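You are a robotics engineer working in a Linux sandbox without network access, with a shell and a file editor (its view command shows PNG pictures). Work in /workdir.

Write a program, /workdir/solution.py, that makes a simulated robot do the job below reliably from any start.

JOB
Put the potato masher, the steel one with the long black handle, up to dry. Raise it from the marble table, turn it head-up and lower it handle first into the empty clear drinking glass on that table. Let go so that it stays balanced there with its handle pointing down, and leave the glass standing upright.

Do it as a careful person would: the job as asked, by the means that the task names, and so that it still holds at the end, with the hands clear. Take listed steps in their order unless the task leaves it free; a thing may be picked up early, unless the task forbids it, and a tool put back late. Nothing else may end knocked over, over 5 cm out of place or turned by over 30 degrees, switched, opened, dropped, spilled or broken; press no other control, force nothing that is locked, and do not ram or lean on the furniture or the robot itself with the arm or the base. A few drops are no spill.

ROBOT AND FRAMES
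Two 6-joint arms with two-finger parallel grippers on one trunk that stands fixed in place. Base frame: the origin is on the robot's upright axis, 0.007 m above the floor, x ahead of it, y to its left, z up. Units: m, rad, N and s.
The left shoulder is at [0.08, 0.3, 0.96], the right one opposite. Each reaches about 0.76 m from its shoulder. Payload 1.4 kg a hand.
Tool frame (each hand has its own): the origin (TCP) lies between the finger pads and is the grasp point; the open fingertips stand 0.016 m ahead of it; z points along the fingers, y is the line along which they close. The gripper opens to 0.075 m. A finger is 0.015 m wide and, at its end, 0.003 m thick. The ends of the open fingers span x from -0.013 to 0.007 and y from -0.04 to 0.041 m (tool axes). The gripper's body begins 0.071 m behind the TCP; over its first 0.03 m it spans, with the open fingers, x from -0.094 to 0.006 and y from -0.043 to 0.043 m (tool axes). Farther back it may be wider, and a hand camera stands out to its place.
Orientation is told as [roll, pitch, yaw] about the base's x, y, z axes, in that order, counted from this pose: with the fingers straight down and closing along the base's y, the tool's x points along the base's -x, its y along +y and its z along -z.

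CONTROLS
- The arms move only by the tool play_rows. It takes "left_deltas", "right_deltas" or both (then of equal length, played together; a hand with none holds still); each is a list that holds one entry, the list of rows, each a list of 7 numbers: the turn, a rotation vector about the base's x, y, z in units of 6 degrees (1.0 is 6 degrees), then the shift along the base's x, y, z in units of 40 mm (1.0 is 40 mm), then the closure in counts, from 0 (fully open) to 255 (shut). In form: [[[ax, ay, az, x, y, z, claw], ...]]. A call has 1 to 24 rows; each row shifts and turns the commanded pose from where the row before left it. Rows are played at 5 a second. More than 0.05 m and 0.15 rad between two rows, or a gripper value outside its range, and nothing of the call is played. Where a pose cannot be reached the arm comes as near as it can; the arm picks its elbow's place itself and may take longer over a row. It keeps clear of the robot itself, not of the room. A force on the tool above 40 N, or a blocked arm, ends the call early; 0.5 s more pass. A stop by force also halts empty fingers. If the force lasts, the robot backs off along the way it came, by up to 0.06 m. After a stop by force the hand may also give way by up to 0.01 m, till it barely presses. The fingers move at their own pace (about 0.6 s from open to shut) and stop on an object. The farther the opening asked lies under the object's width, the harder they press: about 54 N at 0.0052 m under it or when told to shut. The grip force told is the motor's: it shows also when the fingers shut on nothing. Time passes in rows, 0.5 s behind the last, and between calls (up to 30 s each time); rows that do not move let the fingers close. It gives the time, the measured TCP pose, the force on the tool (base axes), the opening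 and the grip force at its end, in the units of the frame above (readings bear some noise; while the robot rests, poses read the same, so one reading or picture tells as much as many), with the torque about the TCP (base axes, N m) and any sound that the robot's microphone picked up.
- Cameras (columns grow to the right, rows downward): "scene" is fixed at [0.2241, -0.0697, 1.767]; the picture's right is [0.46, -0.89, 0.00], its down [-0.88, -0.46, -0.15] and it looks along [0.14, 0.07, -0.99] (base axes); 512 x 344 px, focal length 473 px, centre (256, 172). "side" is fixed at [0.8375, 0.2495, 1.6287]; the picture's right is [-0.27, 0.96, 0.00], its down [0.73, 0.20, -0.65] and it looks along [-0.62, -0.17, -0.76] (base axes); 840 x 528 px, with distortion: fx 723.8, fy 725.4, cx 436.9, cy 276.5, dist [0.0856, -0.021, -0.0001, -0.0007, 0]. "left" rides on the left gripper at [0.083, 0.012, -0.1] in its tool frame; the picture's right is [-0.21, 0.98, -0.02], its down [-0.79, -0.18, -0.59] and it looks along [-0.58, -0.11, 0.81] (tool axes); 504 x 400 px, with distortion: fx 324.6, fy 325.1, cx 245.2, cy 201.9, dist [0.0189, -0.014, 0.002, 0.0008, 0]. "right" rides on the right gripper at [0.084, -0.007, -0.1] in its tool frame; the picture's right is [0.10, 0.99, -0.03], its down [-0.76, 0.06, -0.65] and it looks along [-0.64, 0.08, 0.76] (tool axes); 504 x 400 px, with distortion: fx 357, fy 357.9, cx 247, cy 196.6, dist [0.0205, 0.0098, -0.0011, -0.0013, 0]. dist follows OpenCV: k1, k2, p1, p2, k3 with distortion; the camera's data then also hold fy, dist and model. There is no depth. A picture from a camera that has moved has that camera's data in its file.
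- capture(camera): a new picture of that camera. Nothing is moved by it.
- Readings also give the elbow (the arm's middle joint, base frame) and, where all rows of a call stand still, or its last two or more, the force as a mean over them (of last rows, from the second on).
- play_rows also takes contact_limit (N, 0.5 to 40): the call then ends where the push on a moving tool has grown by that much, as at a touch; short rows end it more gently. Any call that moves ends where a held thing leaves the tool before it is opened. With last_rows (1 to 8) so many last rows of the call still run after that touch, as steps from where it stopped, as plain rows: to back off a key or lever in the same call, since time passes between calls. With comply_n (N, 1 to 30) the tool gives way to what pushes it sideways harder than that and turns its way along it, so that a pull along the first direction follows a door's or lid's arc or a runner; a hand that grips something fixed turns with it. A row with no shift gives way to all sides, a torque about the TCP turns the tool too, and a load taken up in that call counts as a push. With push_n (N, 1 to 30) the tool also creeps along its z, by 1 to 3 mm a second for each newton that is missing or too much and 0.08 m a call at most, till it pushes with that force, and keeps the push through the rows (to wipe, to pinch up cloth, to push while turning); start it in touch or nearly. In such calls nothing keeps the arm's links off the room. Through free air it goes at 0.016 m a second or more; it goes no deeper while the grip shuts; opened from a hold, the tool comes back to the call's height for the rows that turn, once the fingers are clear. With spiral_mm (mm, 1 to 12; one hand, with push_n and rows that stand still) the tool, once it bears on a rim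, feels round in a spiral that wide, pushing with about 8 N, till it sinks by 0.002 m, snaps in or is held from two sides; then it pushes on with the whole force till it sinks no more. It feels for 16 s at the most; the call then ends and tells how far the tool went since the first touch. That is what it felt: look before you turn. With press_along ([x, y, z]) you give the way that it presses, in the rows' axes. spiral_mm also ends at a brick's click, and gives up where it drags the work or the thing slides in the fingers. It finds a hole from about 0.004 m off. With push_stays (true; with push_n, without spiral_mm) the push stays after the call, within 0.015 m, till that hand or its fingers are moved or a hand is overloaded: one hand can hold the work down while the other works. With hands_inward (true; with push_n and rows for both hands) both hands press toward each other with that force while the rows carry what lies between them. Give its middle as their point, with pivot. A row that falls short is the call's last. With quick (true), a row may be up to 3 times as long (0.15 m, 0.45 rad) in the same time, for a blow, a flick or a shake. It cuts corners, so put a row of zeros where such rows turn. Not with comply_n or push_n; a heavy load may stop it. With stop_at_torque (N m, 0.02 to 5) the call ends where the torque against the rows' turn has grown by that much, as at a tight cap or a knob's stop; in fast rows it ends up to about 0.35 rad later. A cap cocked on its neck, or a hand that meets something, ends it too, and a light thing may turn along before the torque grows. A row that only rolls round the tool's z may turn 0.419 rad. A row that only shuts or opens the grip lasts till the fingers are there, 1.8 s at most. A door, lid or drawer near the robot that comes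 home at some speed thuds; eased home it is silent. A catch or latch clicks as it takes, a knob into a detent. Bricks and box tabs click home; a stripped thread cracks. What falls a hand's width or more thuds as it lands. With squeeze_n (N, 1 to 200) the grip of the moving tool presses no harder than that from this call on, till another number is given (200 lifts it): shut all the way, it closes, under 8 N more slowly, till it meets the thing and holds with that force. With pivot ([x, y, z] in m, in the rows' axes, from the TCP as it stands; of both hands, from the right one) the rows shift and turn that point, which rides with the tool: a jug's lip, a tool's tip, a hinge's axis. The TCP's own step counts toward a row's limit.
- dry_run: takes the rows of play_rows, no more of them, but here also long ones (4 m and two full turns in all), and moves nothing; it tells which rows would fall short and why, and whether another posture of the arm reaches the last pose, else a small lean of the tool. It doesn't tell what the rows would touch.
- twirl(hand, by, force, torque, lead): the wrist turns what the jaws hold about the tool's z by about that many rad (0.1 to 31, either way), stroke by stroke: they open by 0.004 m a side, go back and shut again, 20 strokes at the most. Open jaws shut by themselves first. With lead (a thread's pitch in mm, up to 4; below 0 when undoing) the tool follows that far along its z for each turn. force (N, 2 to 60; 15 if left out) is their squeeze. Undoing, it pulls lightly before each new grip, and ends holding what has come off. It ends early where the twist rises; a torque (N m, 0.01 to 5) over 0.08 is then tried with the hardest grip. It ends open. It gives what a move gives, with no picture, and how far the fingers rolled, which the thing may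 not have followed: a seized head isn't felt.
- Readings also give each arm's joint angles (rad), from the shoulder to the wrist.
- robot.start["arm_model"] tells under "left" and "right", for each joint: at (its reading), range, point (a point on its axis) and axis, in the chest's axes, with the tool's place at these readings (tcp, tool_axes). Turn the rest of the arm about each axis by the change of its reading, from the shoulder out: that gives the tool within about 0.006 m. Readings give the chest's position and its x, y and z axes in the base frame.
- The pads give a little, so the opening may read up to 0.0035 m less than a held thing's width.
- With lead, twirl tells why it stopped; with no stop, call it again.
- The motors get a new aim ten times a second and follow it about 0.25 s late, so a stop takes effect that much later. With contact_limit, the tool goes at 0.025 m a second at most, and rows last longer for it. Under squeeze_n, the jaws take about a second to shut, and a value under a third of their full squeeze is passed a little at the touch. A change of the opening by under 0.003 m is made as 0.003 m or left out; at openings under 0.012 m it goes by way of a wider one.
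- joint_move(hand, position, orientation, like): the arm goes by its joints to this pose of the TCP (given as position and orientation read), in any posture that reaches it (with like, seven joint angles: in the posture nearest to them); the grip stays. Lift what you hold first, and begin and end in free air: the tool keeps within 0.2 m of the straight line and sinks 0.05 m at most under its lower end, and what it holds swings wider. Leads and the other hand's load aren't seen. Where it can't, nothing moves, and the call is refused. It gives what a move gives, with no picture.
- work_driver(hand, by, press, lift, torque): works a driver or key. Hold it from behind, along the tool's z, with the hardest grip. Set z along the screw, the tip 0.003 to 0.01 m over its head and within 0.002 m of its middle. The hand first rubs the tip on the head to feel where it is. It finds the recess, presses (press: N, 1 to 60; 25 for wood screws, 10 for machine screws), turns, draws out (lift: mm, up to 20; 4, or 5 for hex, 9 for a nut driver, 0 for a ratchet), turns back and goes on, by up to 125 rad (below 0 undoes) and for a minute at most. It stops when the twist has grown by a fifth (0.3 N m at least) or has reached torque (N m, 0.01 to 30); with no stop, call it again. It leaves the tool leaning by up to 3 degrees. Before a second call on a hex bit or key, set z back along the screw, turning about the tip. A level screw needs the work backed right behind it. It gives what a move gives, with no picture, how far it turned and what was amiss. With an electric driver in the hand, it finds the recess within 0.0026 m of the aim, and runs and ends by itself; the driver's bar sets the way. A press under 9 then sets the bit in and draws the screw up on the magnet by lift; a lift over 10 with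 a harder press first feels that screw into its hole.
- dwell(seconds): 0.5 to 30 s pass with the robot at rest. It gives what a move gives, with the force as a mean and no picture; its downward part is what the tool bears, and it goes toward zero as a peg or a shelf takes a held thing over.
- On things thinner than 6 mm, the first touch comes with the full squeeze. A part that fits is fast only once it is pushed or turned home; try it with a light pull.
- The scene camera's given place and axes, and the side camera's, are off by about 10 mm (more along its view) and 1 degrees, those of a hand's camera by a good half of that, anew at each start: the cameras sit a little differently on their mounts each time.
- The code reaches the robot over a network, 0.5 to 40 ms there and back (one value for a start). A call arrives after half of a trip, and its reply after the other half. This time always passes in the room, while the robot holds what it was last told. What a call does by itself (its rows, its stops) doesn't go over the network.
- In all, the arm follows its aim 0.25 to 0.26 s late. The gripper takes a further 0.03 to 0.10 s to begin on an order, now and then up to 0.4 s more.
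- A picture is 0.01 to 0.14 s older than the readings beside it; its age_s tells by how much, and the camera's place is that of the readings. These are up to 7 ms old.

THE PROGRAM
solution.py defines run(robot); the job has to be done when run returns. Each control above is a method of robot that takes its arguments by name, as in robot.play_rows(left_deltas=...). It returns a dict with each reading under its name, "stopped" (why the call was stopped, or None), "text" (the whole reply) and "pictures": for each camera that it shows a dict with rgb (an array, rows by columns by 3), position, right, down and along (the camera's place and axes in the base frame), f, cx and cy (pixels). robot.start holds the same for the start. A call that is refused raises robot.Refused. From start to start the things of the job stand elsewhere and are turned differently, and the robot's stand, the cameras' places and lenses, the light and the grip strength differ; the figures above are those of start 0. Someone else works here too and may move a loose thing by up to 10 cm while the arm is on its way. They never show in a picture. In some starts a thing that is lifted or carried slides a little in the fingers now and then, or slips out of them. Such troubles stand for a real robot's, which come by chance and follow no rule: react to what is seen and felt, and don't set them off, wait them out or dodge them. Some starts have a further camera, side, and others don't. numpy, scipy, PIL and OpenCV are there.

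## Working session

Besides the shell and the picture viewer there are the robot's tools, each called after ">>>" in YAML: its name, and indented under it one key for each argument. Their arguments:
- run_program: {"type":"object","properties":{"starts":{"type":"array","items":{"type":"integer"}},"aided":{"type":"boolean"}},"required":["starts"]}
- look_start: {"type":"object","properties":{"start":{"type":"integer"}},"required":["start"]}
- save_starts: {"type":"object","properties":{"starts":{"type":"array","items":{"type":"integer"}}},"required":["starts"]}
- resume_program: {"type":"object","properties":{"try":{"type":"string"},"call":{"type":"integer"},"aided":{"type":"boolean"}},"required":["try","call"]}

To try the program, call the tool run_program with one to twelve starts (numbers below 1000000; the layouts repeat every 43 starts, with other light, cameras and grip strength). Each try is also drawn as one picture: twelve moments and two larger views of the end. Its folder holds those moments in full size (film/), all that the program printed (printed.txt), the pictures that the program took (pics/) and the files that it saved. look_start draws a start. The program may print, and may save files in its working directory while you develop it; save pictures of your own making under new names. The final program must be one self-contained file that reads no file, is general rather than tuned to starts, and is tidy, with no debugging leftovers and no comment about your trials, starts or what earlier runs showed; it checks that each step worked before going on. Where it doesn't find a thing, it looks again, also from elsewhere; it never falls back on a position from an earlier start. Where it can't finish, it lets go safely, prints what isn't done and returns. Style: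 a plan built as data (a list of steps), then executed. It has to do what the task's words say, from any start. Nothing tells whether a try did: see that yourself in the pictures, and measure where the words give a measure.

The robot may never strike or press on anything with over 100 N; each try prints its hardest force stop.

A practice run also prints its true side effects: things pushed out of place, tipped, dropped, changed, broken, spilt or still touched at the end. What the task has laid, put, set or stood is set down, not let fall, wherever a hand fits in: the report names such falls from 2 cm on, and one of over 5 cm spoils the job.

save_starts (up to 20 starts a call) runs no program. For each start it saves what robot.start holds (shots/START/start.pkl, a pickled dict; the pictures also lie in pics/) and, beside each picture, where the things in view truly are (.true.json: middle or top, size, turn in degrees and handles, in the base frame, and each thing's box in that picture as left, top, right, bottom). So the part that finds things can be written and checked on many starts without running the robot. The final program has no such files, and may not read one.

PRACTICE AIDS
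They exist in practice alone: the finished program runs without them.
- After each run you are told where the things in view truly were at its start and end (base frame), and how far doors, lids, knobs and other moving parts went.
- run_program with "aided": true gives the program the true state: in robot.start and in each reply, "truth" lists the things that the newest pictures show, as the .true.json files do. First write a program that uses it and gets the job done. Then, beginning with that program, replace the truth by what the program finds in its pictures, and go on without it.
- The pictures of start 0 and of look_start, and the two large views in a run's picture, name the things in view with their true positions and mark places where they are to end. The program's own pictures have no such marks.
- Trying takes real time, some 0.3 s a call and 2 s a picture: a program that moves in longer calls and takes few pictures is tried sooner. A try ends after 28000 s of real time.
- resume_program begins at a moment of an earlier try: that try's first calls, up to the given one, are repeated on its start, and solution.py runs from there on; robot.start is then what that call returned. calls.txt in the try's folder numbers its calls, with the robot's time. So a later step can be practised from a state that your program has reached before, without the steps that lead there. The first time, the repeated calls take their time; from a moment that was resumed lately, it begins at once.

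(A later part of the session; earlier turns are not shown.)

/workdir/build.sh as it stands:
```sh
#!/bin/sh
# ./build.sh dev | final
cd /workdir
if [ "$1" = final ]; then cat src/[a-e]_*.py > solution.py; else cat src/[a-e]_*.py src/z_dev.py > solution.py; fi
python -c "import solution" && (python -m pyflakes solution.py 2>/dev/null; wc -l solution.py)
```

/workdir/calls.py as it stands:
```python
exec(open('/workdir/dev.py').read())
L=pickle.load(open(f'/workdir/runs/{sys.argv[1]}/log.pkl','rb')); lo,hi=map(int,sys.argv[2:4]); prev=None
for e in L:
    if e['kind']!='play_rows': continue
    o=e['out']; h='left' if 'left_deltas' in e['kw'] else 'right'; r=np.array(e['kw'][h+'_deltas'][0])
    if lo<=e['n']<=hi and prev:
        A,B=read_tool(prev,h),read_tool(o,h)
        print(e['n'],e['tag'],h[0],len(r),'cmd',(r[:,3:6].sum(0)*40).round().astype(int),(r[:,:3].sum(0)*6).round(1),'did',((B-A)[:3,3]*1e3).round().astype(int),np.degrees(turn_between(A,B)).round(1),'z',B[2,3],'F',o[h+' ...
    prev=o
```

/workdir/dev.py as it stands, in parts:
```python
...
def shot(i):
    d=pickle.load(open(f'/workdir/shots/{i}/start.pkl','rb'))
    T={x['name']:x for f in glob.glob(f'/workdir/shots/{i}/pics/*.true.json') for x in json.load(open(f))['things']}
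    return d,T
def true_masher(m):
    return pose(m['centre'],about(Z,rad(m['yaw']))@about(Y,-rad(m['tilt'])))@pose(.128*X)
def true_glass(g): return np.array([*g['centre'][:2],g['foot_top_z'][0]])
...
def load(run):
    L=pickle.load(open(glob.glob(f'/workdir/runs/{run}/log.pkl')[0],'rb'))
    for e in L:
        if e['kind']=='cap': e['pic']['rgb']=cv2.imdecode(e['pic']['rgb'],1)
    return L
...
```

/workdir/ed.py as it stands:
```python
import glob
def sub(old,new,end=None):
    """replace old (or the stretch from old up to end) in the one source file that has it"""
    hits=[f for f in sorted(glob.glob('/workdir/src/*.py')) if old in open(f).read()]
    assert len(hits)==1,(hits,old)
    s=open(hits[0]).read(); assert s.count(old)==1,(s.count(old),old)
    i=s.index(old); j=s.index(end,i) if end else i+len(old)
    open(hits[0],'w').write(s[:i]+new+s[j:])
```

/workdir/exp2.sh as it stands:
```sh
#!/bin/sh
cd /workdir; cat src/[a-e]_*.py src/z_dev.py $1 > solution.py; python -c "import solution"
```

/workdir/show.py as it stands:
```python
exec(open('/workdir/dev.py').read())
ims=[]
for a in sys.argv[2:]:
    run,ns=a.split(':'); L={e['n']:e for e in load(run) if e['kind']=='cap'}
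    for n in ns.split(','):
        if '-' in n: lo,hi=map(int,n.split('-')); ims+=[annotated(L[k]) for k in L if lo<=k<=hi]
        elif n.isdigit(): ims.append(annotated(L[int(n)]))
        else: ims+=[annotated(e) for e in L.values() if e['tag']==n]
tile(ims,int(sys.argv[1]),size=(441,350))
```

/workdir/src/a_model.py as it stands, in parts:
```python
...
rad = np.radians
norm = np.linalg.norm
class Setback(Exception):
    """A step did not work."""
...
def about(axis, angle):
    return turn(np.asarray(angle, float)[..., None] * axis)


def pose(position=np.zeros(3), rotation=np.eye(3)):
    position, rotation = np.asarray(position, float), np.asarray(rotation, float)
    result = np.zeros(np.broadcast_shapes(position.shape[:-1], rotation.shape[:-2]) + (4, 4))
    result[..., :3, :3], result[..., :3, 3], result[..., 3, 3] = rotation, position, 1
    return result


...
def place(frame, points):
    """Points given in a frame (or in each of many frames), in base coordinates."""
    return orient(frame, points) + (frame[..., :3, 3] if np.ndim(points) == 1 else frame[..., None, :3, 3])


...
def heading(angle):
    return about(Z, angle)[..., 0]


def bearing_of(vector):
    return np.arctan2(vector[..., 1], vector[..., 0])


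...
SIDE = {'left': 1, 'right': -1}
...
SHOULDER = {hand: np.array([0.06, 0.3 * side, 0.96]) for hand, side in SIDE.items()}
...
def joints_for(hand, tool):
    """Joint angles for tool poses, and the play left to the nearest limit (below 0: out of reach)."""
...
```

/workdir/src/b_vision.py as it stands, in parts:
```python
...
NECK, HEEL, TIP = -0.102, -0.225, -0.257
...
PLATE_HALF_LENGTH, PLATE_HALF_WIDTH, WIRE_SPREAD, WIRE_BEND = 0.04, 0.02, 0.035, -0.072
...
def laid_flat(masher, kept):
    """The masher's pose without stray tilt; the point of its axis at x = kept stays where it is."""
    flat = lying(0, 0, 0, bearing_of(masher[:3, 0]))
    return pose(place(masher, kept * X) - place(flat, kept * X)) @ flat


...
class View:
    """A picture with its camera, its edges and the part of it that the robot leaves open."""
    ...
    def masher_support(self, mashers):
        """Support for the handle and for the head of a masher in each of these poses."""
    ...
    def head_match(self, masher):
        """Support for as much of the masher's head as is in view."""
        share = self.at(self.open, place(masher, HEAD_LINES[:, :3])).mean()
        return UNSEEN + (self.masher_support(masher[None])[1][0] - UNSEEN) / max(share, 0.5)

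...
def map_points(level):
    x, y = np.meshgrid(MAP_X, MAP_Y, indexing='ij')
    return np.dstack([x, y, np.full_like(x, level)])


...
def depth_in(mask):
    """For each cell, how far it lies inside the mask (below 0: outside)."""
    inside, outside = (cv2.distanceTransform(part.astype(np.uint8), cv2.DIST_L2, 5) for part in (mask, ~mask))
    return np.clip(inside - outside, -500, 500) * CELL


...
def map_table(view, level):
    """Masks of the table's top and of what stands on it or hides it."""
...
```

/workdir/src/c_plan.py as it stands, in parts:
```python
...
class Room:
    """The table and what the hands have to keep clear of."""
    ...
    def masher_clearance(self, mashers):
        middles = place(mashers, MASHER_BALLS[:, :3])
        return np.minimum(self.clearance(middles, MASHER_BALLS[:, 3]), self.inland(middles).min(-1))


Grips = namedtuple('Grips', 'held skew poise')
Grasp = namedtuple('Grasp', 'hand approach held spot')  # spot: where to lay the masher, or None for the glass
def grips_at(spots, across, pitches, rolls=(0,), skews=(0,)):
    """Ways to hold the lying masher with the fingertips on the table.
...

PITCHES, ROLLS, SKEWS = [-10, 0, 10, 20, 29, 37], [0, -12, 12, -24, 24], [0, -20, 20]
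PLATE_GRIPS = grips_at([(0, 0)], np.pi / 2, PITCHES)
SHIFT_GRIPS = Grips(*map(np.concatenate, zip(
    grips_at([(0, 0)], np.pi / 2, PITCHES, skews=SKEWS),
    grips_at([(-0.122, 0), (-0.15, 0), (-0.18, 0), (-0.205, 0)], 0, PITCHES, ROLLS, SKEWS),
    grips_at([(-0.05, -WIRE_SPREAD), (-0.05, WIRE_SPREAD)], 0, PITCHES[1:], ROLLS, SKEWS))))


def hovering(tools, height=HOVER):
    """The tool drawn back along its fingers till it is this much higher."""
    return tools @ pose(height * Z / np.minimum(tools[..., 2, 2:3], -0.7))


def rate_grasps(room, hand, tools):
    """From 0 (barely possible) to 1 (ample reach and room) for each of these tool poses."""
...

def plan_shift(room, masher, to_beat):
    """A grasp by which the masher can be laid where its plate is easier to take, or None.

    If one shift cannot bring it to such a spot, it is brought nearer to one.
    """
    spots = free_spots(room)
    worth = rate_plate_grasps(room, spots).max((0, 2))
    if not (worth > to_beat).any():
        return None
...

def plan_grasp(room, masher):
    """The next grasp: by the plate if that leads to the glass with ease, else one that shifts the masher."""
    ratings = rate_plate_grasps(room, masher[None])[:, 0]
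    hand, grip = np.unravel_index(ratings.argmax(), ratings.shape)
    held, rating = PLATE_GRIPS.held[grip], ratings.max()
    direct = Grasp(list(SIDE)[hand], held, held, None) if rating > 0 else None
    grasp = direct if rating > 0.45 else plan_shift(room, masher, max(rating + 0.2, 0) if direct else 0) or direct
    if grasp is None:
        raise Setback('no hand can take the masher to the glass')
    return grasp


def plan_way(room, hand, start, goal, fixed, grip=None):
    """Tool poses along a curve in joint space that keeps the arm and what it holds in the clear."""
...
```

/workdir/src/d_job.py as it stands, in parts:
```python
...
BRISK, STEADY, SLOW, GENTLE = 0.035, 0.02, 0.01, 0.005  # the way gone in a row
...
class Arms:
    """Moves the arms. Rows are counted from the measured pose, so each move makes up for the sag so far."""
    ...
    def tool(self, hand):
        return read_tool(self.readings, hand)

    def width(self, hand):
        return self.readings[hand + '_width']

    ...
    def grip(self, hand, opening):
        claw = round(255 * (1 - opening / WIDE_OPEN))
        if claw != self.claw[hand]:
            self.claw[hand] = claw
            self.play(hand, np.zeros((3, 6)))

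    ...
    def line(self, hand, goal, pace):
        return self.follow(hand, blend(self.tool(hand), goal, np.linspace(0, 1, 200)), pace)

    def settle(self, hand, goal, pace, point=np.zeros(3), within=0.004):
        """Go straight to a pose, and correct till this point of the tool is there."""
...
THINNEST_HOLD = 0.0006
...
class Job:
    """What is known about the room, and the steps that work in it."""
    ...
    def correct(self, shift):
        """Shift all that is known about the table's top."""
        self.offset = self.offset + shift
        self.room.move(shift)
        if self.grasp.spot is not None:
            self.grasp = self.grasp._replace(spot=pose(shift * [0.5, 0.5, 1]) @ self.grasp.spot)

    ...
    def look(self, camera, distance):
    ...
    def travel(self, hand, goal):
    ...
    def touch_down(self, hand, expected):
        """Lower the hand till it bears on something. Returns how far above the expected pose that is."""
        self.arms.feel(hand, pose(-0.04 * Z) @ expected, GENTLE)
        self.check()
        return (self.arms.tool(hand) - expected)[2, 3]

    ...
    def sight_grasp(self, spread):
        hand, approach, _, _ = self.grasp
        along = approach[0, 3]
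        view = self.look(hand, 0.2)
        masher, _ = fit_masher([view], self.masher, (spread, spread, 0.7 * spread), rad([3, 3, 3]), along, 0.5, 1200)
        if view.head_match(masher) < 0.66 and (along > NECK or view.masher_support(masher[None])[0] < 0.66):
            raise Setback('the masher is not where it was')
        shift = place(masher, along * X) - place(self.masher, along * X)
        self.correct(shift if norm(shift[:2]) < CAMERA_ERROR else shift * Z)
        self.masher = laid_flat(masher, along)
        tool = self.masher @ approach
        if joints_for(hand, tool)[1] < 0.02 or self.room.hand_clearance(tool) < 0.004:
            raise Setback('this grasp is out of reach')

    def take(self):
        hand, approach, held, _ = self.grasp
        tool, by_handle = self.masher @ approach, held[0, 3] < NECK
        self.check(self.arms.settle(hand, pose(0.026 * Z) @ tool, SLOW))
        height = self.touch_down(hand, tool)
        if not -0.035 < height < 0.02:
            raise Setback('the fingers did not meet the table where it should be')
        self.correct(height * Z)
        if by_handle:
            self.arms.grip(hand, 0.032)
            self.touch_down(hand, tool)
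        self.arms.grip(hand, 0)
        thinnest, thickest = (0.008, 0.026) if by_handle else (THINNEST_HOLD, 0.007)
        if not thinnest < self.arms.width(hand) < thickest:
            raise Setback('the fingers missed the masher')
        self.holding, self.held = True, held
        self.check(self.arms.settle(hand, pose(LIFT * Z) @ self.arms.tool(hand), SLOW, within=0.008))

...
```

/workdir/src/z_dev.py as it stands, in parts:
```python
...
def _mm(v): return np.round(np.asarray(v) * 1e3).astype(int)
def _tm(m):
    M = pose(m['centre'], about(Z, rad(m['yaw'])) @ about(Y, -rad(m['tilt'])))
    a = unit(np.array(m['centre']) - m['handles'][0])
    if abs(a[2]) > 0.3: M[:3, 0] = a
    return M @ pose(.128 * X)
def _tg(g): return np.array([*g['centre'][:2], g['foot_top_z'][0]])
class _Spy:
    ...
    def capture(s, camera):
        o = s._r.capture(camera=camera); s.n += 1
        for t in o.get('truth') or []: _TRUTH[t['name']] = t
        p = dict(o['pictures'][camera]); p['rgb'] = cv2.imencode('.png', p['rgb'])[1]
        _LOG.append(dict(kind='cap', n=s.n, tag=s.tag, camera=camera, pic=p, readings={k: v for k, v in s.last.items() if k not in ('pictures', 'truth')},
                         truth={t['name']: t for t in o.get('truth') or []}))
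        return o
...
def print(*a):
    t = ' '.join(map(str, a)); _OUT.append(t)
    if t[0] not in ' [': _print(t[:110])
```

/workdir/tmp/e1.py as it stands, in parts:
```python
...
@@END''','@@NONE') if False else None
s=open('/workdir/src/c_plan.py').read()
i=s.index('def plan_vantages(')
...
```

```bash
cd /workdir && python calls.py 026_start26 10 40; python show.py 4 026_start26:2-40
```

```text
10 approach l 6 cmd [ 51  -7 -21] [ 0.1 -0.1  0.3] did [ 48  -8 -18] [-0.  -0.1  0.1] z 0.8107 F [-11.0, 2.7, 1.3] w 0.0 
11 approach l 1 cmd [ 3  1 -2] [0.1 0.  0.1] did [ 3  0 -3] [0.  0.1 0.1] z 0.8076 F [-10.8, 1.4, 0.3] w 0.0 
14 approach l 1 cmd [ 0  0 -5] [ 0. -0.  0.] did [-1  0 -6] [ 0.3  0.3 -0.2] z 0.8015 F [-3.6, 0.5, 1.9] w 0.0 
15 approach l 1 cmd [ 0  0 -5] [-0.1 -0.1  0.1] did [ 0  1 -6] [0.  0.3 0.1] z 0.7958 F [-12.3, 1.6, 2.7] w 0.0 
16 approach l 1 cmd [ 0  0 -5] [-0.1 -0.2  0. ] did [ 0  1 -4] [0. 0. 0.] z 0.7914 F [-6.4, 0.8, 2.4] w 0.0 
17 approach l 1 cmd [ 0 -1 -5] [-0.1 -0.2  0. ] did [ 3 -1  0] [-0.4 -1.2  0.2] z 0.791 F [2.8, -0.3, 1.7] w 0.0 
18 approach l 1 cmd [-1  0 -5] [ 0.1  0.3 -0.1] did [-1  0 -3] [ 0.1  0.2 -0.1] z 0.788 F [1.0, -0.7, 1.6] w 0.0 
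19 approach l 1 cmd [-1  0 -5] [0.  0.2 0. ] did [1 0 0] [-0.  -0.4  0.1] z 0.7878 F [5.6, -2.1, 0.9] w 0.0 
20 approach l 1 cmd [-1  0 -5] [ 0.   0.4 -0. ] did [ 1  0 -1] [-0.1 -0.3 -0.1] z 0.7869 F [-5.9, 0.9, 3.8] w 0.0 
21 approach l 1 cmd [-2  0 -5] [ 0.1  0.5 -0. ] did [2 0 0] [-0.  -1.   0.1] z 0.7872 F [7.6, -1.4, 2.2] w 0.0 
22 approach l 1 cmd [ 0  0 10] [0. 0. 0.] did [ 0 -1  0] [-0.1 -0.1 -0.1] z 0.7877 F [7.4, -2.2, 0.0] w 0.0 
25 approach l 5 cmd [-20   2  -4] [0. 0. 0.] did [-17   2  -1] [ 0.2 -0.6 -0.1] z 0.7863 F [8.4, -2.3, -0.4] w 0.0 
28 approach l 5 cmd [-20   2  -4] [0. 0. 0.] did [-21   5  -6] [0.3 0.3 0.1] z 0.7807 F [6.7, -1.0, -0.6] w 0.0 
31 approach l 5 cmd [-20   2  -4] [0. 0. 0.] did [-16   3  -2] [-0.1 -0.7  0.1] z 0.7791 F [6.7, -0.6, -0.3] w 0.0 
34 approach l 5 cmd [-20   2  -4] [0. 0. 0.] did [-21   3  -7] [0.1 0.3 0. ] z 0.7724 F [6.0, -0.6, -1.1] w 0.0 
37 approach l 6 cmd [ 0  0 50] [0. 0. 0.] did [-19   2  21] [0.7 5.1 0.1] z 0.7932 F [2.6, -0.5, -3.3] w 0.0 
```

View /workdir/tmp/a.png

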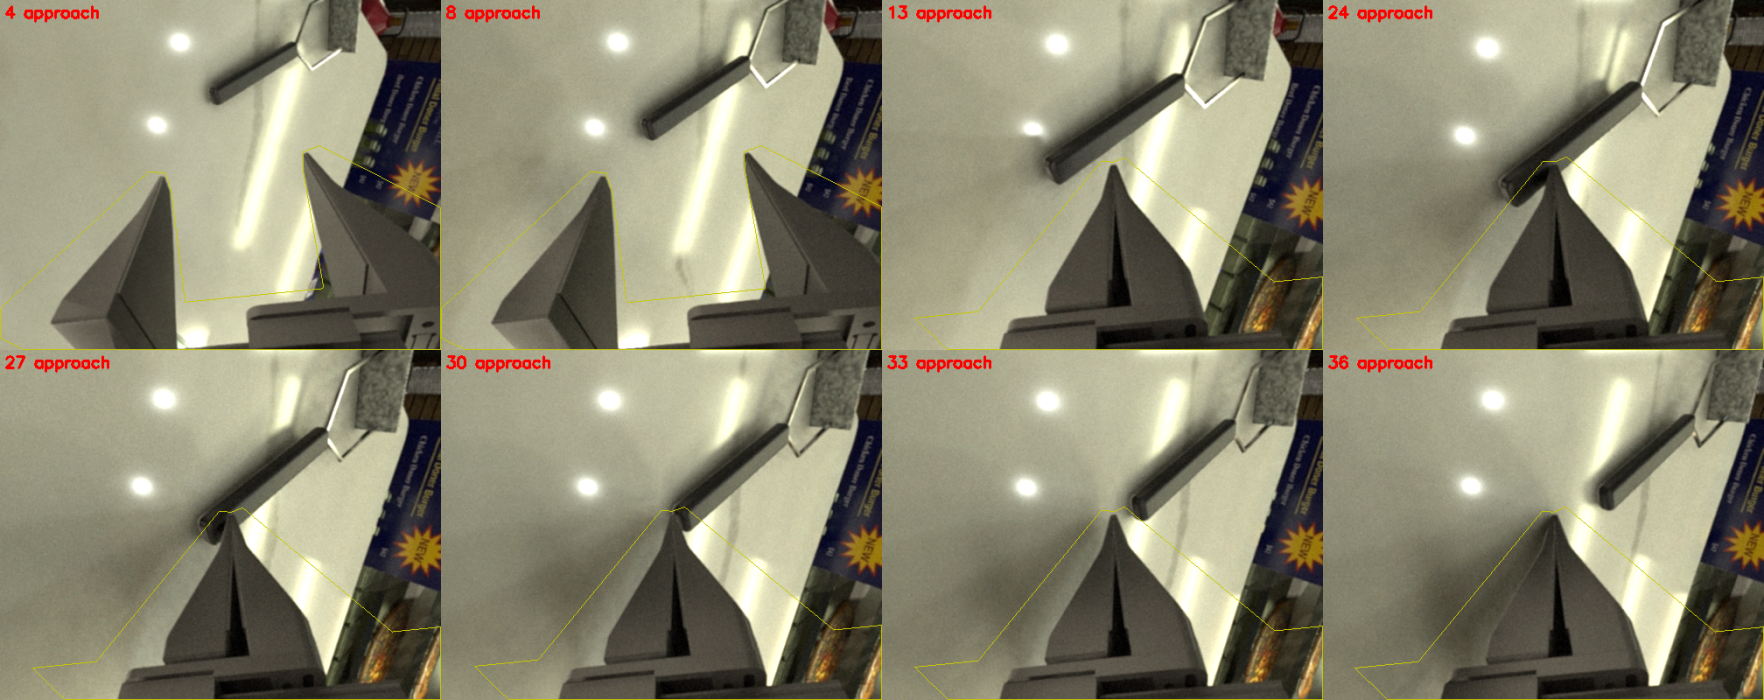

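```bash
cd /workdir && cat > exp/d2.py <<'EOF'
def _run(robot):
    job=Job.__new__(Job); job.robot=robot; job.arms=A=Arms(robot); job.holding=job.in_glass=False; job.offset=np.zeros(3); job.grasp=None
    robot.tag='approach'; h='left'; A.claw[h]=255; b=-.12
    A.line(h,pose(-.02*Z)@A.tool(h),GENTLE)
    for k in range(4):
        A.line(h,pose(-.015*heading(b))@A.tool(h),GENTLE); job.look(h,.2); print('m',_TRUTH['potato masher']['centre'],_mm(A.tool(h)[:3,3]),A.readings['left_contact_force'])
    A.line(h,pose(.07*Z)@A.tool(h),SLOW)
EOF
./exp2.sh exp/d2.py; tail -16 runs/026_start26/calls.txt | cut -c1-100 | head -4
```

```text
64 70.5 s play_rows
65 72.0 s dwell
66 72.0 s capture
67 73.6 s play_rows
```

>>> resume_program:
  try: "026_start26"
  call: 65
  aided: true

```text
start 26: the program ran to its end; ended at 87 s after 14 calls; force stops 0; side effects: none; picture: runs/027_start26/film.png
truly, at the start (base frame, m): potato masher middle [0.752, 0.202, 0.771], turned -1.0 degrees; juice glass middle [0.563, 0.031, 0.811], turned 105.0 degrees; ladle middle [0.458, 0.443, 0.802], turned -106.0 degrees; paper napkin middle [0.088, 0.525, 0.759], its own corners [[0.071, 0.637, 0.759], [-0.024, 0.507, 0.759], [0.106, 0.413, 0.759], [0.2, 0.543, 0.759]], 100% lying open; wiping cloth middle [0.249, 0.662, 0.759], its own corners [[0.214, 0.783, 0.762], [0.126, 0.665, 0.759], [0.283, 0.547, 0.76], [0.371, 0.665, 0.759]], 100% lying open
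truly, at the end (base frame, m): potato masher middle [0.832, 0.216, 0.771], turned 0.0 degrees; juice glass middle [0.563, 0.031, 0.811], turned 105.0 degrees; ladle middle [0.458, 0.443, 0.802], turned -106.0 degrees
truly, parts that move: banknote checker lamp switch turns from 0 (shut) to 90 (open) degrees: 0 at the start, 0 to 0 on the way, 0 at the end
m [0.834, 0.216, 0.771] [746 218 786] [6.8, -1.9, 1.5]
m [0.834, 0.216, 0.771] [732 220 785] [6.0, -1.0, 1.4]
m [0.834, 0.216, 0.771] [714 224 780] [5.9, -1.7, 1.3]
m [0.833, 0.216, 0.771] [700 226 778] [6.9, -0.1, 0.8]
```

```bash
cd /workdir && cat > tmp/t6.py <<'EOF'
exec(open('/workdir/dev.py').read())
for f in sorted(glob.glob('runs/*/log.pkl')):
    try: L=pickle.load(open(f,'rb')); caps=[e for e in L if e['kind']=='cap']
    except Exception as e: continue
    if not caps or 'truth' not in caps[0] or not isinstance(caps[0]['truth'],dict) or caps[0].get('tag')!='survey': continue
    last={}; out=[]
    for e in L:
        if e['kind']!='cap':
            if e['out'].get('left_finger_force',0)+e['out'].get('right_finger_force',0)>20 and min(e['out']['left_width'],e['out']['right_width'])>.001: last.pop('potato masher',None)
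            if 'left the tool' in (e['out'].get('stopped') or ''): out.append(f"SLIP@{e['n']} {e['tag']}")
            continue
        for k,t in e['truth'].items():
            if k in last and k in('potato masher','juice glass','ladle') and norm(np.array(t['centre'])-last[k]['centre'])>.02:
                out.append(f"{k[:6]}@{e['n']} {e['tag']} from {last[k]['centre'][:2]} by {((np.array(t['centre'])-last[k]['centre'])*1e3).round()} yaw {t['yaw']-last[k]['yaw']}")
            last[k]=t
    print(f.split('/')[1],out)
d,T=shot(0); print([j['range'] for j in d['arm_model']['left']['joints']] if 'joints' in d['arm_model']['left'] else d['arm_model']['left'])
EOF
python tmp/t6.py | cut -c1-260
```

```text
008_start0 ['potato@11 approach from [0.409, 0.219] by [-82.  48.   0.] yaw 2.0', 'SLIP@27 upend']
008_start16 []
009_start0 []
009_start16 []
009_start17 []
010_start17 ['potato@10 approach from [0.48, -0.122] by [59.  4.  0.] yaw 2.0', 'juice @124 verify from [0.691, 0.137] by [ 84. -30. -21.] yaw 3.0']
010_start18 []
010_start21 ['SLIP@36 shift', 'potato@48 approach from [0.458, -0.17] by [-22. -54.   0.] yaw -2.0']
010_start22 ['potato@11 approach from [0.515, 0.202] by [-56. -47.   0.] yaw 1.0']
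010_start28 ['potato@10 approach from [0.435, -0.086] by [74. -6.  0.] yaw 2.0']
010_start32 ['potato@10 approach from [0.447, 0.13] by [-62.   8.   0.] yaw 0.0']
023_start0 []
023_start17 []
023_start18 ['potato@14 approach from [0.566, 0.074] by [-44. -37.   0.] yaw -2.0']
023_start21 ['potato@10 approach from [0.44, -0.18] by [ 26. -65.   0.] yaw -2.0', 'SLIP@35 shift', 'SLIP@74 shift']
023_start22 []
023_start28 []
024_start13 ['potato@13 approach from [0.653, 0.264] by [-42. -30.   0.] yaw 0.0']
024_start14 []
024_start18 []
024_start2 []
024_start25 []
024_start26 ['potato@13 approach from [0.752, 0.202] by [79. 14.  0.] yaw -1.0']
024_start29 []
024_start32 []
{'at': [0.00593, 0.46653, 0.0, 1.62909, 1.0479, 1.57656, -0.00524], 'range': [[-2.58309, 3.01942], [-1.53589, 2.05949], [0.0, 0.0], [0.03491, 3.05433], [-1.53589, 1.53589], [0.03491, 3.10669], [-2.05949, 2.05949]], 'point': [[0.06, 0.3, -0.0409], [0.08, 0.2999
```

```bash
cd /workdir && cat > tmp/t7.py <<'EOF'
exec(open('/workdir/dev.py').read())
N=int(sys.argv[2]); stats={}; mode=sys.argv[3] if len(sys.argv)>3 else ''
def more(*g): 
    global SHIFT_GRIPS; SHIFT_GRIPS=Grips(*map(np.concatenate,zip(SHIFT_GRIPS,*g)))
if 'h' in mode: more(grips_at([(-0.122, 0), (-0.15, 0), (-0.18, 0), (-0.205, 0),(-.218,0)],0,[37,44],[-24,24],[0,-20,20,-35,35]))
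if 'w' in mode: more(grips_at([(x,s*WIRE_SPREAD) for x in(-.035,-.06) for s in(1,-1)],0,[0,10,20,29,37,44],[-24,24,-35,35,-45,45],SKEWS))
for i in range(33):
    rng=np.random.default_rng(int(sys.argv[1])*100+i)
    d,T=shot(i)
    v=View('scene',d['pictures']['scene'],d,1.0)
    top,things=map_table(v,.76); P=map_points(.76)
    M0=laid_flat(true_masher(T['potato masher']),0); gt=true_glass(T['juice glass'])
    things[:]=False
    if 'ladle' in T:
        l=T['ladle']; Q=(P-l['centre'])@about(Z,rad(l['yaw'])); things=((abs(Q[...,0])<.155)&(abs(Q[...,1])<.015))|(np.hypot(Q[...,0]-.12,Q[...,1])<.045)
    top=depth_in(top)>-.03
    room=Room(gt[2],top,things); room.glass=gt
    for n in range(N):
      for _ in range(100):
        Mt=pose(rng.uniform(.05,.1)*heading(rng.uniform(0,6.3)))@M0
        if room.masher_clearance(Mt)>.005: break
      txt=f'{i}.{n} h {place(Mt,-.16*X)[:2]} yaw {np.degrees(bearing_of(Mt[:3,0])):.0f} g {gt[:2]} rad {min(round(float(norm((place(Mt,-.16*X)-SHOULDER[h])[:2])),2) for h in SIDE)} clear {room.masher_clearance(Mt):.3f}'; t0=time.time()
      try:
        for k in range(4):
          g=plan_grasp(room,Mt)
          if g.spot is None: break
          txt+=f' | {g.hand[0]} x{g.held[0,3]:.2f} p{np.degrees(np.arccos(-g.held[2,2])):.0f} r{np.degrees(np.arcsin(g.held[2,1])):.0f}'; Mt=g.spot
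      except Setback as e: txt+=' FAIL ease %.2f'%max(rate_grasps(room,h,Mt@SHIFT_GRIPS.skew@SHIFT_GRIPS.held).max() for h in SIDE); k='fail'
      stats[k]=stats.get(k,0)+1
      if k not in(0,1,2): print(txt,flush=True)
print(stats)
EOF
(python tmp/t7.py 0 10 > tmp/o1.txt &  python tmp/t7.py 0 10 hw > tmp/o2.txt; wait); cat tmp/o1.txt; cat tmp/o2.txt
```

```text
13.4 h [0.738 0.226] yaw 72 g [0.637 0.031] rad 0.68 clear 0.063 FAIL ease -1.34
14.3 h [0.792 0.049] yaw -157 g [ 0.461 -0.02 ] rad 0.77 clear 0.134 FAIL ease -1.34
14.7 h [ 0.769 -0.031] yaw -157 g [ 0.461 -0.02 ] rad 0.76 clear 0.115 FAIL ease -0.69
14.8 h [0.793 0.031] yaw -157 g [ 0.461 -0.02 ] rad 0.78 clear 0.133 FAIL ease -1.34
25.5 h [0.713 0.028] yaw 32 g [ 0.534 -0.25 ] rad 0.71 clear 0.189 FAIL ease -0.78
26.9 h [0.776 0.166] yaw -1 g [0.563 0.031] rad 0.73 clear 0.128 FAIL ease -0.43
{0: 140, 1: 182, 'fail': 6, 2: 2}
{0: 140, 1: 189, 2: 1}
```

```bash
cd /workdir && cat > tmp/e2.py <<'EOF'
import sys; sys.path.insert(0,'/workdir')
from ed import sub
sub('''PITCHES, ROLLS, SKEWS =''','''PITCHES, ROLLS, SKEWS = [-10, 0, 10, 20, 29, 37], [0, -12, 12, -24, 24], [0, -20, 20]
HANDLE_SPOTS = [(x, 0) for x in (-0.122, -0.15, -0.18, -0.205)]
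WIRE_SPOTS = [(-0.045, -WIRE_SPREAD), (-0.045, WIRE_SPREAD)]
PLATE_GRIPS = grips_at([(0, 0)], np.pi / 2, PITCHES)
SHIFT_GRIPS = Grips(*map(np.concatenate, zip(
    grips_at([(0, 0)], np.pi / 2, PITCHES, skews=SKEWS),
    grips_at(HANDLE_SPOTS, 0, PITCHES, ROLLS, SKEWS),
    grips_at(WIRE_SPOTS, 0, PITCHES[1:], ROLLS, SKEWS))))
FAR_GRIPS = Grips(*map(np.concatenate, zip(
    grips_at(HANDLE_SPOTS + [(-0.218, 0)], 0, [37, 44], [-24, 24], SKEWS + [-35, 35]),
    grips_at(WIRE_SPOTS, 0, PITCHES[1:] + [44], [-24, 24, -35, 35, -45, 45], SKEWS))))


''','def hovering(')
sub('def plan_shift(room, masher, to_beat):','def plan_shift(room, masher, grips, to_beat=0):')
s=open('/workdir/src/c_plan.py').read(); i=s.index('def plan_shift'); j=s.index('def plan_grasp')
s=s[:i]+s[i:j].replace('SHIFT_GRIPS','grips')+s[j:]; open('/workdir/src/c_plan.py','w').write(s)
sub('''    direct = Grasp(list(SIDE)[hand], held, held, None) if rating > 0 else None
''','''    if rating > 0:
        shift = rating < 0.45 and plan_shift(room, masher, SHIFT_GRIPS, rating + 0.2)
        return shift or Grasp(list(SIDE)[hand], held, held, None)
    grasp = plan_shift(room, masher, SHIFT_GRIPS) or plan_shift(room, masher, FAR_GRIPS)
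''','    if grasp is None:')
sub('''        if view.head_match(masher) < 0.66 and''','''        shift = place(masher, along * X) - place(self.masher, along * X)
        match = max(view.head_match(masher), view.masher_support(masher[None])[0][0] if along < NECK else 0)
        if match < 0.66 or norm(shift) > 3.2 * spread:
            raise Setback('the masher is not where it was')
''','        self.correct(shift if')
sub('''        self.correct(height * Z)
''','''        if by_handle or abs(held[2, 1]) > 0.3:
            self.arms.grip(hand, 0.032 if by_handle else 0.024)
            height = self.touch_down(hand, tool)
        self.correct(height * Z)
        self.arms.grip(hand, 0)
        thinnest, thickest = (0.008, 0.026) if by_handle else (THINNEST_HOLD, 0.007)
        if not thinnest < self.arms.width(hand) < thickest:
            self.offset = self.offset * Z
            raise Setback('the fingers missed the masher')
''','        self.holding, self.held = True, held')
EOF
python tmp/e2.py && ./build.sh dev && (python tmp/t7.py 0 10 > tmp/o1.txt &  python tmp/t7.py 1 10 > tmp/o2.txt; wait); cat tmp/o1.txt tmp/o2.txt
cat > exp/go.py <<'EOF'
_run0=_run
def _run(robot):
    robot.start=dict(robot.dwell(seconds=.5)); robot.start['pictures']={c:robot.capture(c)['pictures'][c] for c in('left','right')}
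    _run0(robot)
EOF
./exp2.sh exp/go.py
```

```text
1473 solution.py
{0: 140, 1: 188, 2: 2}
{1: 179, 0: 148, 2: 3}
```

>>> resume_program:
  try: "024_start26"
  call: 42
  aided: true

```text
start 26: the program ran to its end; ended at 66 s after 11 calls; force stops 0; side effects: none; picture: runs/028_start26/film.png
truly, at the start (base frame, m): potato masher middle [0.752, 0.202, 0.771], turned -1.0 degrees; juice glass middle [0.563, 0.031, 0.811], turned 105.0 degrees; ladle middle [0.458, 0.443, 0.802], turned -106.0 degrees; paper napkin middle [0.088, 0.525, 0.759], its own corners [[0.071, 0.637, 0.759], [-0.024, 0.507, 0.759], [0.106, 0.413, 0.759], [0.2, 0.543, 0.759]], 100% lying open; wiping cloth middle [0.249, 0.662, 0.759], its own corners [[0.214, 0.783, 0.762], [0.126, 0.665, 0.759], [0.283, 0.547, 0.76], [0.371, 0.665, 0.759]], 100% lying open
truly, at the end (base frame, m): potato masher middle [0.833, 0.216, 0.771], turned 0.0 degrees; juice glass middle [0.563, 0.031, 0.811], turned 105.0 degrees; paper napkin middle [0.088, 0.525, 0.759], its own corners [[0.071, 0.637, 0.759], [-0.024, 0.507, 0.759], [0.106, 0.413, 0.759], [0.2, 0.543, 0.759]], 100% lying open; wiping cloth middle [0.249, 0.662, 0.759], its own corners [[0.214, 0.783, 0.762], [0.126, 0.665, 0.759], [0.283, 0.547, 0.76], [0.371, 0.665, 0.759]], 100% lying open; ladle middle [0.458, 0.443, 0.802], turned -106.0 degrees; banknote middle [0.011, 0.652, 0.759], its own corners [[-0.072, 0.665, 0.759], [0.051, 0.579, 0.759], [0.094, 0.639, 0.759], [-0.029, 0.725, 0.759]], 100% lying open; banknote middle [-0.046, 0.582, 0.759], its own corners [[-0.127, 0.6, 0.759], [-0.011, 0.506, 0.759], [0.036, 0.564, 0.759], [-0.081, 0.658, 0.759]], 100% lying open; banknote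 checker lamp switch middle [0.172, 0.85, 0.92], turned to 0.0 degrees (shut 0.0, open 90.0)
truly, parts that move: banknote checker lamp switch turns from 0 (shut) to 90 (open) degrees: 0 at the start, 0 to 0 on the way, 0 at the end
Could not bring a hand over the masher: no hand can take the masher to the glass.
Could not bring a hand over the masher: no hand can take the masher to the glass.
Could not bring a hand over the masher: no hand can take the masher to the glass.
Could not bring a hand over the masher: no hand can take the masher to the glass.
Not done: bring a hand over the masher; take the masher and raise it; see that it sits in the fingers; turn it
```

```bash
cd /workdir && cat > tmp/e3.py <<'EOF'
import sys; sys.path.insert(0,'/workdir')
from ed import sub
sub('JOINT_LOW = np.array([-1.4, -1.536, 0.5,','JOINT_LOW = np.array([-1.4, -1.536, 0.035,')
sub('''    grasp = plan_shift(room, masher, SHIFT_GRIPS) or''','''    for grips, doubt in ((SHIFT_GRIPS, 0), (FAR_GRIPS, 0), (FAR_GRIPS, 0.01), (FAR_GRIPS, 0.02)):
        grasp = plan_shift(room, pose(-doubt * X) @ masher, grips)  # it may lie nearer than it seems
        if grasp:
            return grasp
    raise Setback('no hand can take the masher to the glass')


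''','def plan_way(')
sub('if joints_for(hand, tool)[1] < 0.02 or','if joints_for(hand, tool)[1] < -0.03 or')
EOF
python tmp/e3.py && ./exp2.sh exp/go.py
```

```text
(no output)
```

>>> resume_program:
  try: "024_start26"
  call: 42
  aided: true

```text
start 26: the program ran to its end; ended at 203 s after 125 calls; force stops 0; side effects: none; picture: runs/029_start26/film.png
truly, at the start (base frame, m): potato masher middle [0.752, 0.202, 0.771], turned -1.0 degrees; juice glass middle [0.563, 0.031, 0.811], turned 105.0 degrees; ladle middle [0.458, 0.443, 0.802], turned -106.0 degrees; paper napkin middle [0.088, 0.525, 0.759], its own corners [[0.071, 0.637, 0.759], [-0.024, 0.507, 0.759], [0.106, 0.413, 0.759], [0.2, 0.543, 0.759]], 100% lying open; wiping cloth middle [0.249, 0.662, 0.759], its own corners [[0.214, 0.783, 0.762], [0.126, 0.665, 0.759], [0.283, 0.547, 0.76], [0.371, 0.665, 0.759]], 100% lying open
truly, at the end (base frame, m): potato masher middle [0.852, 0.25, 0.771], turned -15.0 degrees; juice glass middle [0.563, 0.031, 0.811], turned 105.0 degrees; paper napkin middle [0.088, 0.525, 0.759], its own corners [[0.071, 0.637, 0.759], [-0.024, 0.507, 0.759], [0.106, 0.413, 0.759], [0.2, 0.543, 0.759]], 100% lying open; wiping cloth middle [0.249, 0.662, 0.759], its own corners [[0.214, 0.783, 0.762], [0.126, 0.665, 0.759], [0.283, 0.547, 0.76], [0.371, 0.665, 0.759]], 100% lying open; ladle middle [0.458, 0.443, 0.802], turned -106.0 degrees; banknote middle [0.011, 0.652, 0.759], its own corners [[-0.072, 0.665, 0.759], [0.051, 0.579, 0.759], [0.094, 0.639, 0.759], [-0.029, 0.725, 0.759]], 100% lying open; banknote checker lamp switch middle [0.172, 0.85, 0.92], turned to 0.0 degrees (shut 0.0, open 90.0); banknote middle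 [-0.046, 0.582, 0.759], its own corners [[-0.127, 0.6, 0.759], [-0.011, 0.506, 0.759], [0.036, 0.564, 0.759], [-0.081, 0.658, 0.759]], 100% lying open
truly, parts that move: banknote checker lamp switch turns from 0 (shut) to 90 (open) degrees: 0 at the start, 0 to 0 on the way, 0 at the end
Could not take the masher and raise it: the fingers missed the masher.
Could not take the masher and raise it: the fingers missed the masher.
Could not take the masher and raise it: the fingers missed the masher.
Could not take the masher and raise it: the fingers missed the masher.
Not done: take the masher and raise it; see that it sits in the fingers; turn it head-up; centre its handle ov
```

```bash
cd /workdir && grep -v glass runs/029_start26/trace.txt | cut -c1-150 | head -50; python calls.py 029_start26 10 36; python show.py 4 029_start26:approach
```

```text
[3 t=50] free_hands
[3 t=50] clear_view
[3 t=50] survey
   lying 0.88
[7 t=57] approach
   masher [972 214 781] yaw 0 left at [-218    0] tilt 49 roll 24 skew -35 ease -0.04 ('to', array([633, 296, 781]), 30)
   fit 0.72 [0.89 0.58] moved [3 1 2]
   head 0.58
   fit 0.75 [0.88 0.65] moved [-2 -1  1]
   head 0.65
[14 t=66] take
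   touch 8
   touch 2
   width 0.0 42.2
Could not take the masher and raise it: the fingers missed the masher.
[35 t=84] free_hands
[35 t=84] clear_view
[39 t=94] survey
   lying 0.87
[40 t=94] approach
   masher [973 214 786] yaw -1 left at [-218    0] tilt 49 roll 24 skew -35 ease -0.06 ('to', array([633, 296, 786]), 30)
   fit 0.71 [0.87 0.56] moved [ 4  0 -2]
   head 0.56
   fit 0.74 [0.88 0.63] moved [-3  1  0]
   head 0.63
[47 t=106] take
   touch 8
   touch 3
   width 0.0 42.2
Could not take the masher and raise it: the fingers missed the masher.
[64 t=121] free_hands
[64 t=121] clear_view
[68 t=131] survey
   lying 0.86
[69 t=131] approach
   masher [978 210 786] yaw -9 left at [-218    0] tilt 49 roll 24 skew -35 ease -0.28 ('to', array([633, 296, 786]), 30)
   fit 0.75 [0.89 0.63] moved [-4  2  1]
   head 0.63
   fit 0.75 [0.88 0.65] moved [-1  0  0]
   head 0.65
[76 t=143] take
   touch 5
   touch -1
   width 0.0 42.0
Could not take the masher and raise it: the fingers missed the masher.
[94 t=159] free_hands
[94 t=159] clear_view
[98 t=168] survey
   lying 0.87
[99 t=168] approach
11 approach l 3 cmd [0 0 0] [0. 0. 0.] did [ 0 -1  0] [ 0.1 -0.   0. ] z 0.8676 F [-6.0, 1.0, 0.7] w 0.0518 
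12 approach l 4 cmd [ 49  -7 -41] [0.2 0.3 1.8] did [ 48  -4 -38] [ 0.6 -0.4  1.7] z 0.8299 F [-8.7, 2.0, 1.6] w 0.0518 
15 take l 6 cmd [ 55 -13 -20] [-0.5  0.8 -1.7] did [ 53 -12 -24] [-0.5  1.4 -1.1] z 0.8054 F [-15.0, 2.6, 1.5] w 0.0518 
16 take l 1 cmd [ 2 -1  5] [ 0.  -0.7 -0.5] did [ 4 -2 10] [-0.2 -1.2 -0.1] z 0.8157 F [-8.3, 1.3, 2.1] w 0.0518 
17 take l 1 cmd [-3  1 -6] [ 0.3  0.5 -0.4] did [ -6   0 -19] [ 0.5  1.8 -0.7] z 0.7966 F [-5.2, 0.5, -0.4] w 0.0518 
18 take l 2 cmd [ 4  0 13] [-0.2 -1.3  0.3] did [ 7  0 20] [-0.3 -1.9  0.1] z 0.8161 F [5.7, -0.6, -1.5] w 0.0518 
19 take l 1 cmd [ 0  0 -5] [0. 0. 0.] did [-1  1 -6] [0.  0.3 0. ] z 0.8104 F [5.1, 0.0, 0.0] w 0.0518 
20 take l 1 cmd [ 0  0 -5] [ 0.  -0.1  0. ] did [ 1  0 -1] [-0.  -0.3 -0. ] z 0.8099 F [-14.6, 2.2, 1.8] w 0.0518 
21 take l 1 cmd [ 0  0 -5] [0. 0. 0.] did [ 1  0 -2] [-0.  -0.3  0. ] z 0.808 F [10.4, -1.4, -0.6] w 0.0518 
22 take l 1 cmd [-1  0 -5] [0.  0.2 0. ] did [ 0  0 -5] [-0.1 -0.2 -0. ] z 0.8031 F [11.8, -1.7, -0.5] w 0.0518 
23 take l 1 cmd [-1  0 -5] [0.1 0.3 0. ] did [-3  0 -9] [ 0.1  0.8 -0. ] z 0.7946 F [-8.7, 1.3, 1.5] w 0.0518 
24 take l 1 cmd [ 0  0 -5] [ 0.  -0.   0.1] did [ 1  0 -1] [-0.  -0.3  0.1] z 0.7931 F [6.8, -0.9, 0.5] w 0.0518 
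25 take l 1 cmd [ 0  0 -5] [0.  0.1 0. ] did [ 1 -1 -2] [-0.1 -0.4 -0.1] z 0.7916 F [12.3, -1.0, 0.3] w 0.0518 
26 take l 1 cmd [-1  0 -5] [0.  0.2 0.1] did [ 1  1 -1] [-0.1 -0.4  0. ] z 0.7909 F [3.6, -0.6, 3.6] w 0.0518 
27 take l 1 cmd [0 0 8] [0. 0. 0.] did [0 0 1] [ 0.  -0.1  0.1] z 0.7916 F [3.8, -0.8, 1.9] w 0.0518 
28 take l 3 cmd [0 0 0] [0. 0. 0.] did [0 0 0] [ 0.   0.2 -0.2] z 0.7911 F [2.9, 0.0, -0.6] w 0.0319 
29 take l 1 cmd [ 0  0 -5] [0.  0.1 0. ] did [ 0  0 -1] [ 0.  -0.   0.1] z 0.7903 F [8.0, -1.5, 0.0] w 0.0319 
30 take l 1 cmd [ 0  0 -5] [0.  0.1 0. ] did [ 0  0 -4] [-0.   0.1 -0.1] z 0.7861 F [-7.2, 1.5, 2.1] w 0.0319 
31 take l 1 cmd [-1  0 -5] [0.  0.2 0.1] did [ 0 -1 -1] [0.2 0.  0.2] z 0.7856 F [-11.0, 2.1, 2.5] w 0.0319 
32 take l 1 cmd [-1  0 -5] [-0.   0.2 -0. ] did [2 0 1] [-0.1 -0.4  0. ] z 0.7863 F [9.6, -1.4, 3.3] w 0.0319 
33 take l 1 cmd [-1  0 -5] [-0.   0.3 -0. ] did [1 0 0] [-0.1 -0.4 -0.1] z 0.7858 F [7.7, -0.9, 3.4] w 0.0319 
34 take l 1 cmd [ 1  0 10] [0. 0. 0.] did [-1  0  0] [ 0.1  0.4 -0. ] z 0.7858 F [-14.6, 2.7, 3.2] w 0.0319 
35 take l 3 cmd [0 0 0] [0. 0. 0.] did [ 2 -1  4] [-0.1 -0.6 -0.3] z 0.7903 F [-3.2, 0.1, 2.7] w 0.0 
36 clear_view l 3 cmd [0 0 0] [0. 0. 0.] did [2 6 1] [ 0.5 -0.4  0.8] z 0.7913 F [-0.4, 0.1, 2.0] w 0.0522 
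```

View /workdir/tmp/a.png

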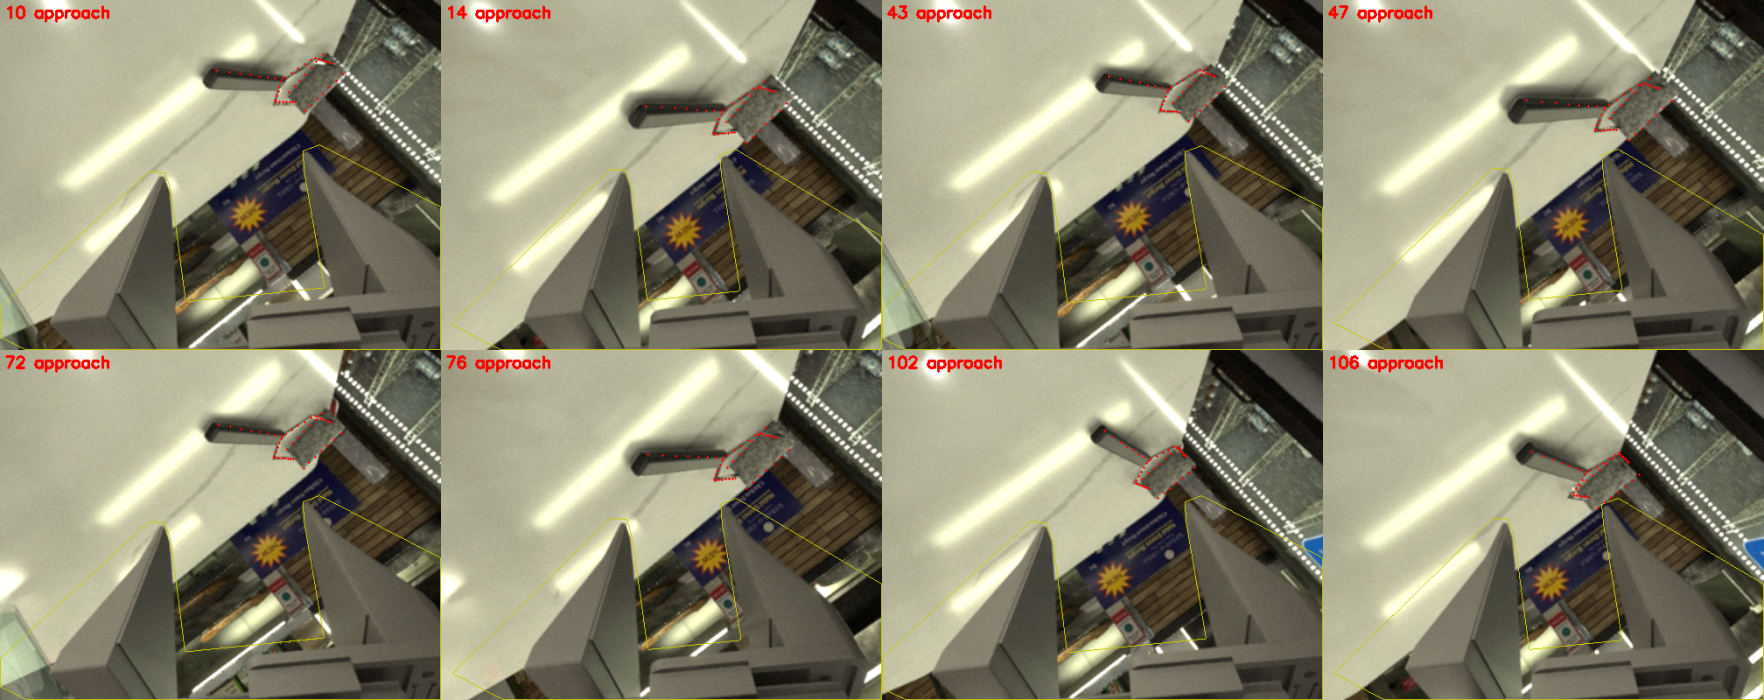

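```bash
cd /workdir && cat > exp/d3.py <<'EOF'
def _run(robot):
    job=Job.__new__(Job); job.robot=robot; job.arms=A=Arms(robot); job.holding=job.in_glass=False; job.offset=np.zeros(3); job.grasp=None
    robot.tag='approach'
    v=job.look('scene',1.); top,things=map_table(v,.76)
    M=laid_flat(_tm(_TRUTH['potato masher']),0); g=_tg(_TRUTH['juice glass'])
    job.room=Room(g[2],top,things&(map_points(.76)[...,0]<.55)&(map_points(.76)[...,1]>.2),g); h='left'
    for k,(x,p,r,s) in enumerate([(-.3,37,0,0),(-.3,44,0,0),(-.3,49,0,0),(-.3,54,0,0),(-.226,48,10,-20)]):
        G=grips_at([(x,0)],0,[p],[r,-r],[s]); Ts=M@G.skew@G.held; T=Ts[np.argmax(joints_for(h,Ts)[1])]
        if k==0: job.travel(h,hovering(T)); A.grip(h,.04)
        A.settle(h,hovering(T,.03),SLOW,within=.008); A.settle(h,pose(.026*Z)@T,SLOW,within=.008)
        job.touch_down(h,T); job.touch_down(h,T); print('pitch',p,'play %.2f'%joints_for(h,T)[1],'z',_mm(A.tool(h)[2,3]-g[2]), 'tilt %.1f'%np.degrees(np.arccos(-A.tool(h)[2,2])))
    A.grip(h,0); print('width',A.width(h)); A.line(h,pose([-.06,0,.05])@A.tool(h),SLOW); print('width',A.width(h))
EOF
./exp2.sh exp/d3.py
```

```text
(no output)
```

>>> resume_program:
  try: "024_start26"
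  call: 42
  aided: true

```text
start 26: the program ran to its end; ended at 142 s after 106 calls; force stops 0; side effects: none; picture: runs/030_start26/film.png
truly, at the start (base frame, m): potato masher middle [0.752, 0.202, 0.771], turned -1.0 degrees; juice glass middle [0.563, 0.031, 0.811], turned 105.0 degrees; ladle middle [0.458, 0.443, 0.802], turned -106.0 degrees; paper napkin middle [0.088, 0.525, 0.759], its own corners [[0.071, 0.637, 0.759], [-0.024, 0.507, 0.759], [0.106, 0.413, 0.759], [0.2, 0.543, 0.759]], 100% lying open; wiping cloth middle [0.249, 0.662, 0.759], its own corners [[0.214, 0.783, 0.762], [0.126, 0.665, 0.759], [0.283, 0.547, 0.76], [0.371, 0.665, 0.759]], 100% lying open
truly, at the end (base frame, m): potato masher middle [0.846, 0.173, 0.771], turned -33.0 degrees; juice glass middle [0.563, 0.031, 0.811], turned 105.0 degrees; ladle middle [0.458, 0.443, 0.802], turned -106.0 degrees
truly, parts that move: banknote checker lamp switch turns from 0 (shut) to 90 (open) degrees: 0 at the start, 0 to 0 on the way, 0 at the end
pitch 37 play 0.53 z 22 tilt 41.5
pitch 44 play 0.78 z 22 tilt 49.3
pitch 49 play 0.94 z 21 tilt 55.0
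pitch 54 play 1.08 z 20 tilt 57.9
pitch 48 play 0.22 z 26 tilt 54.6
width 0.0
width 0.0
```

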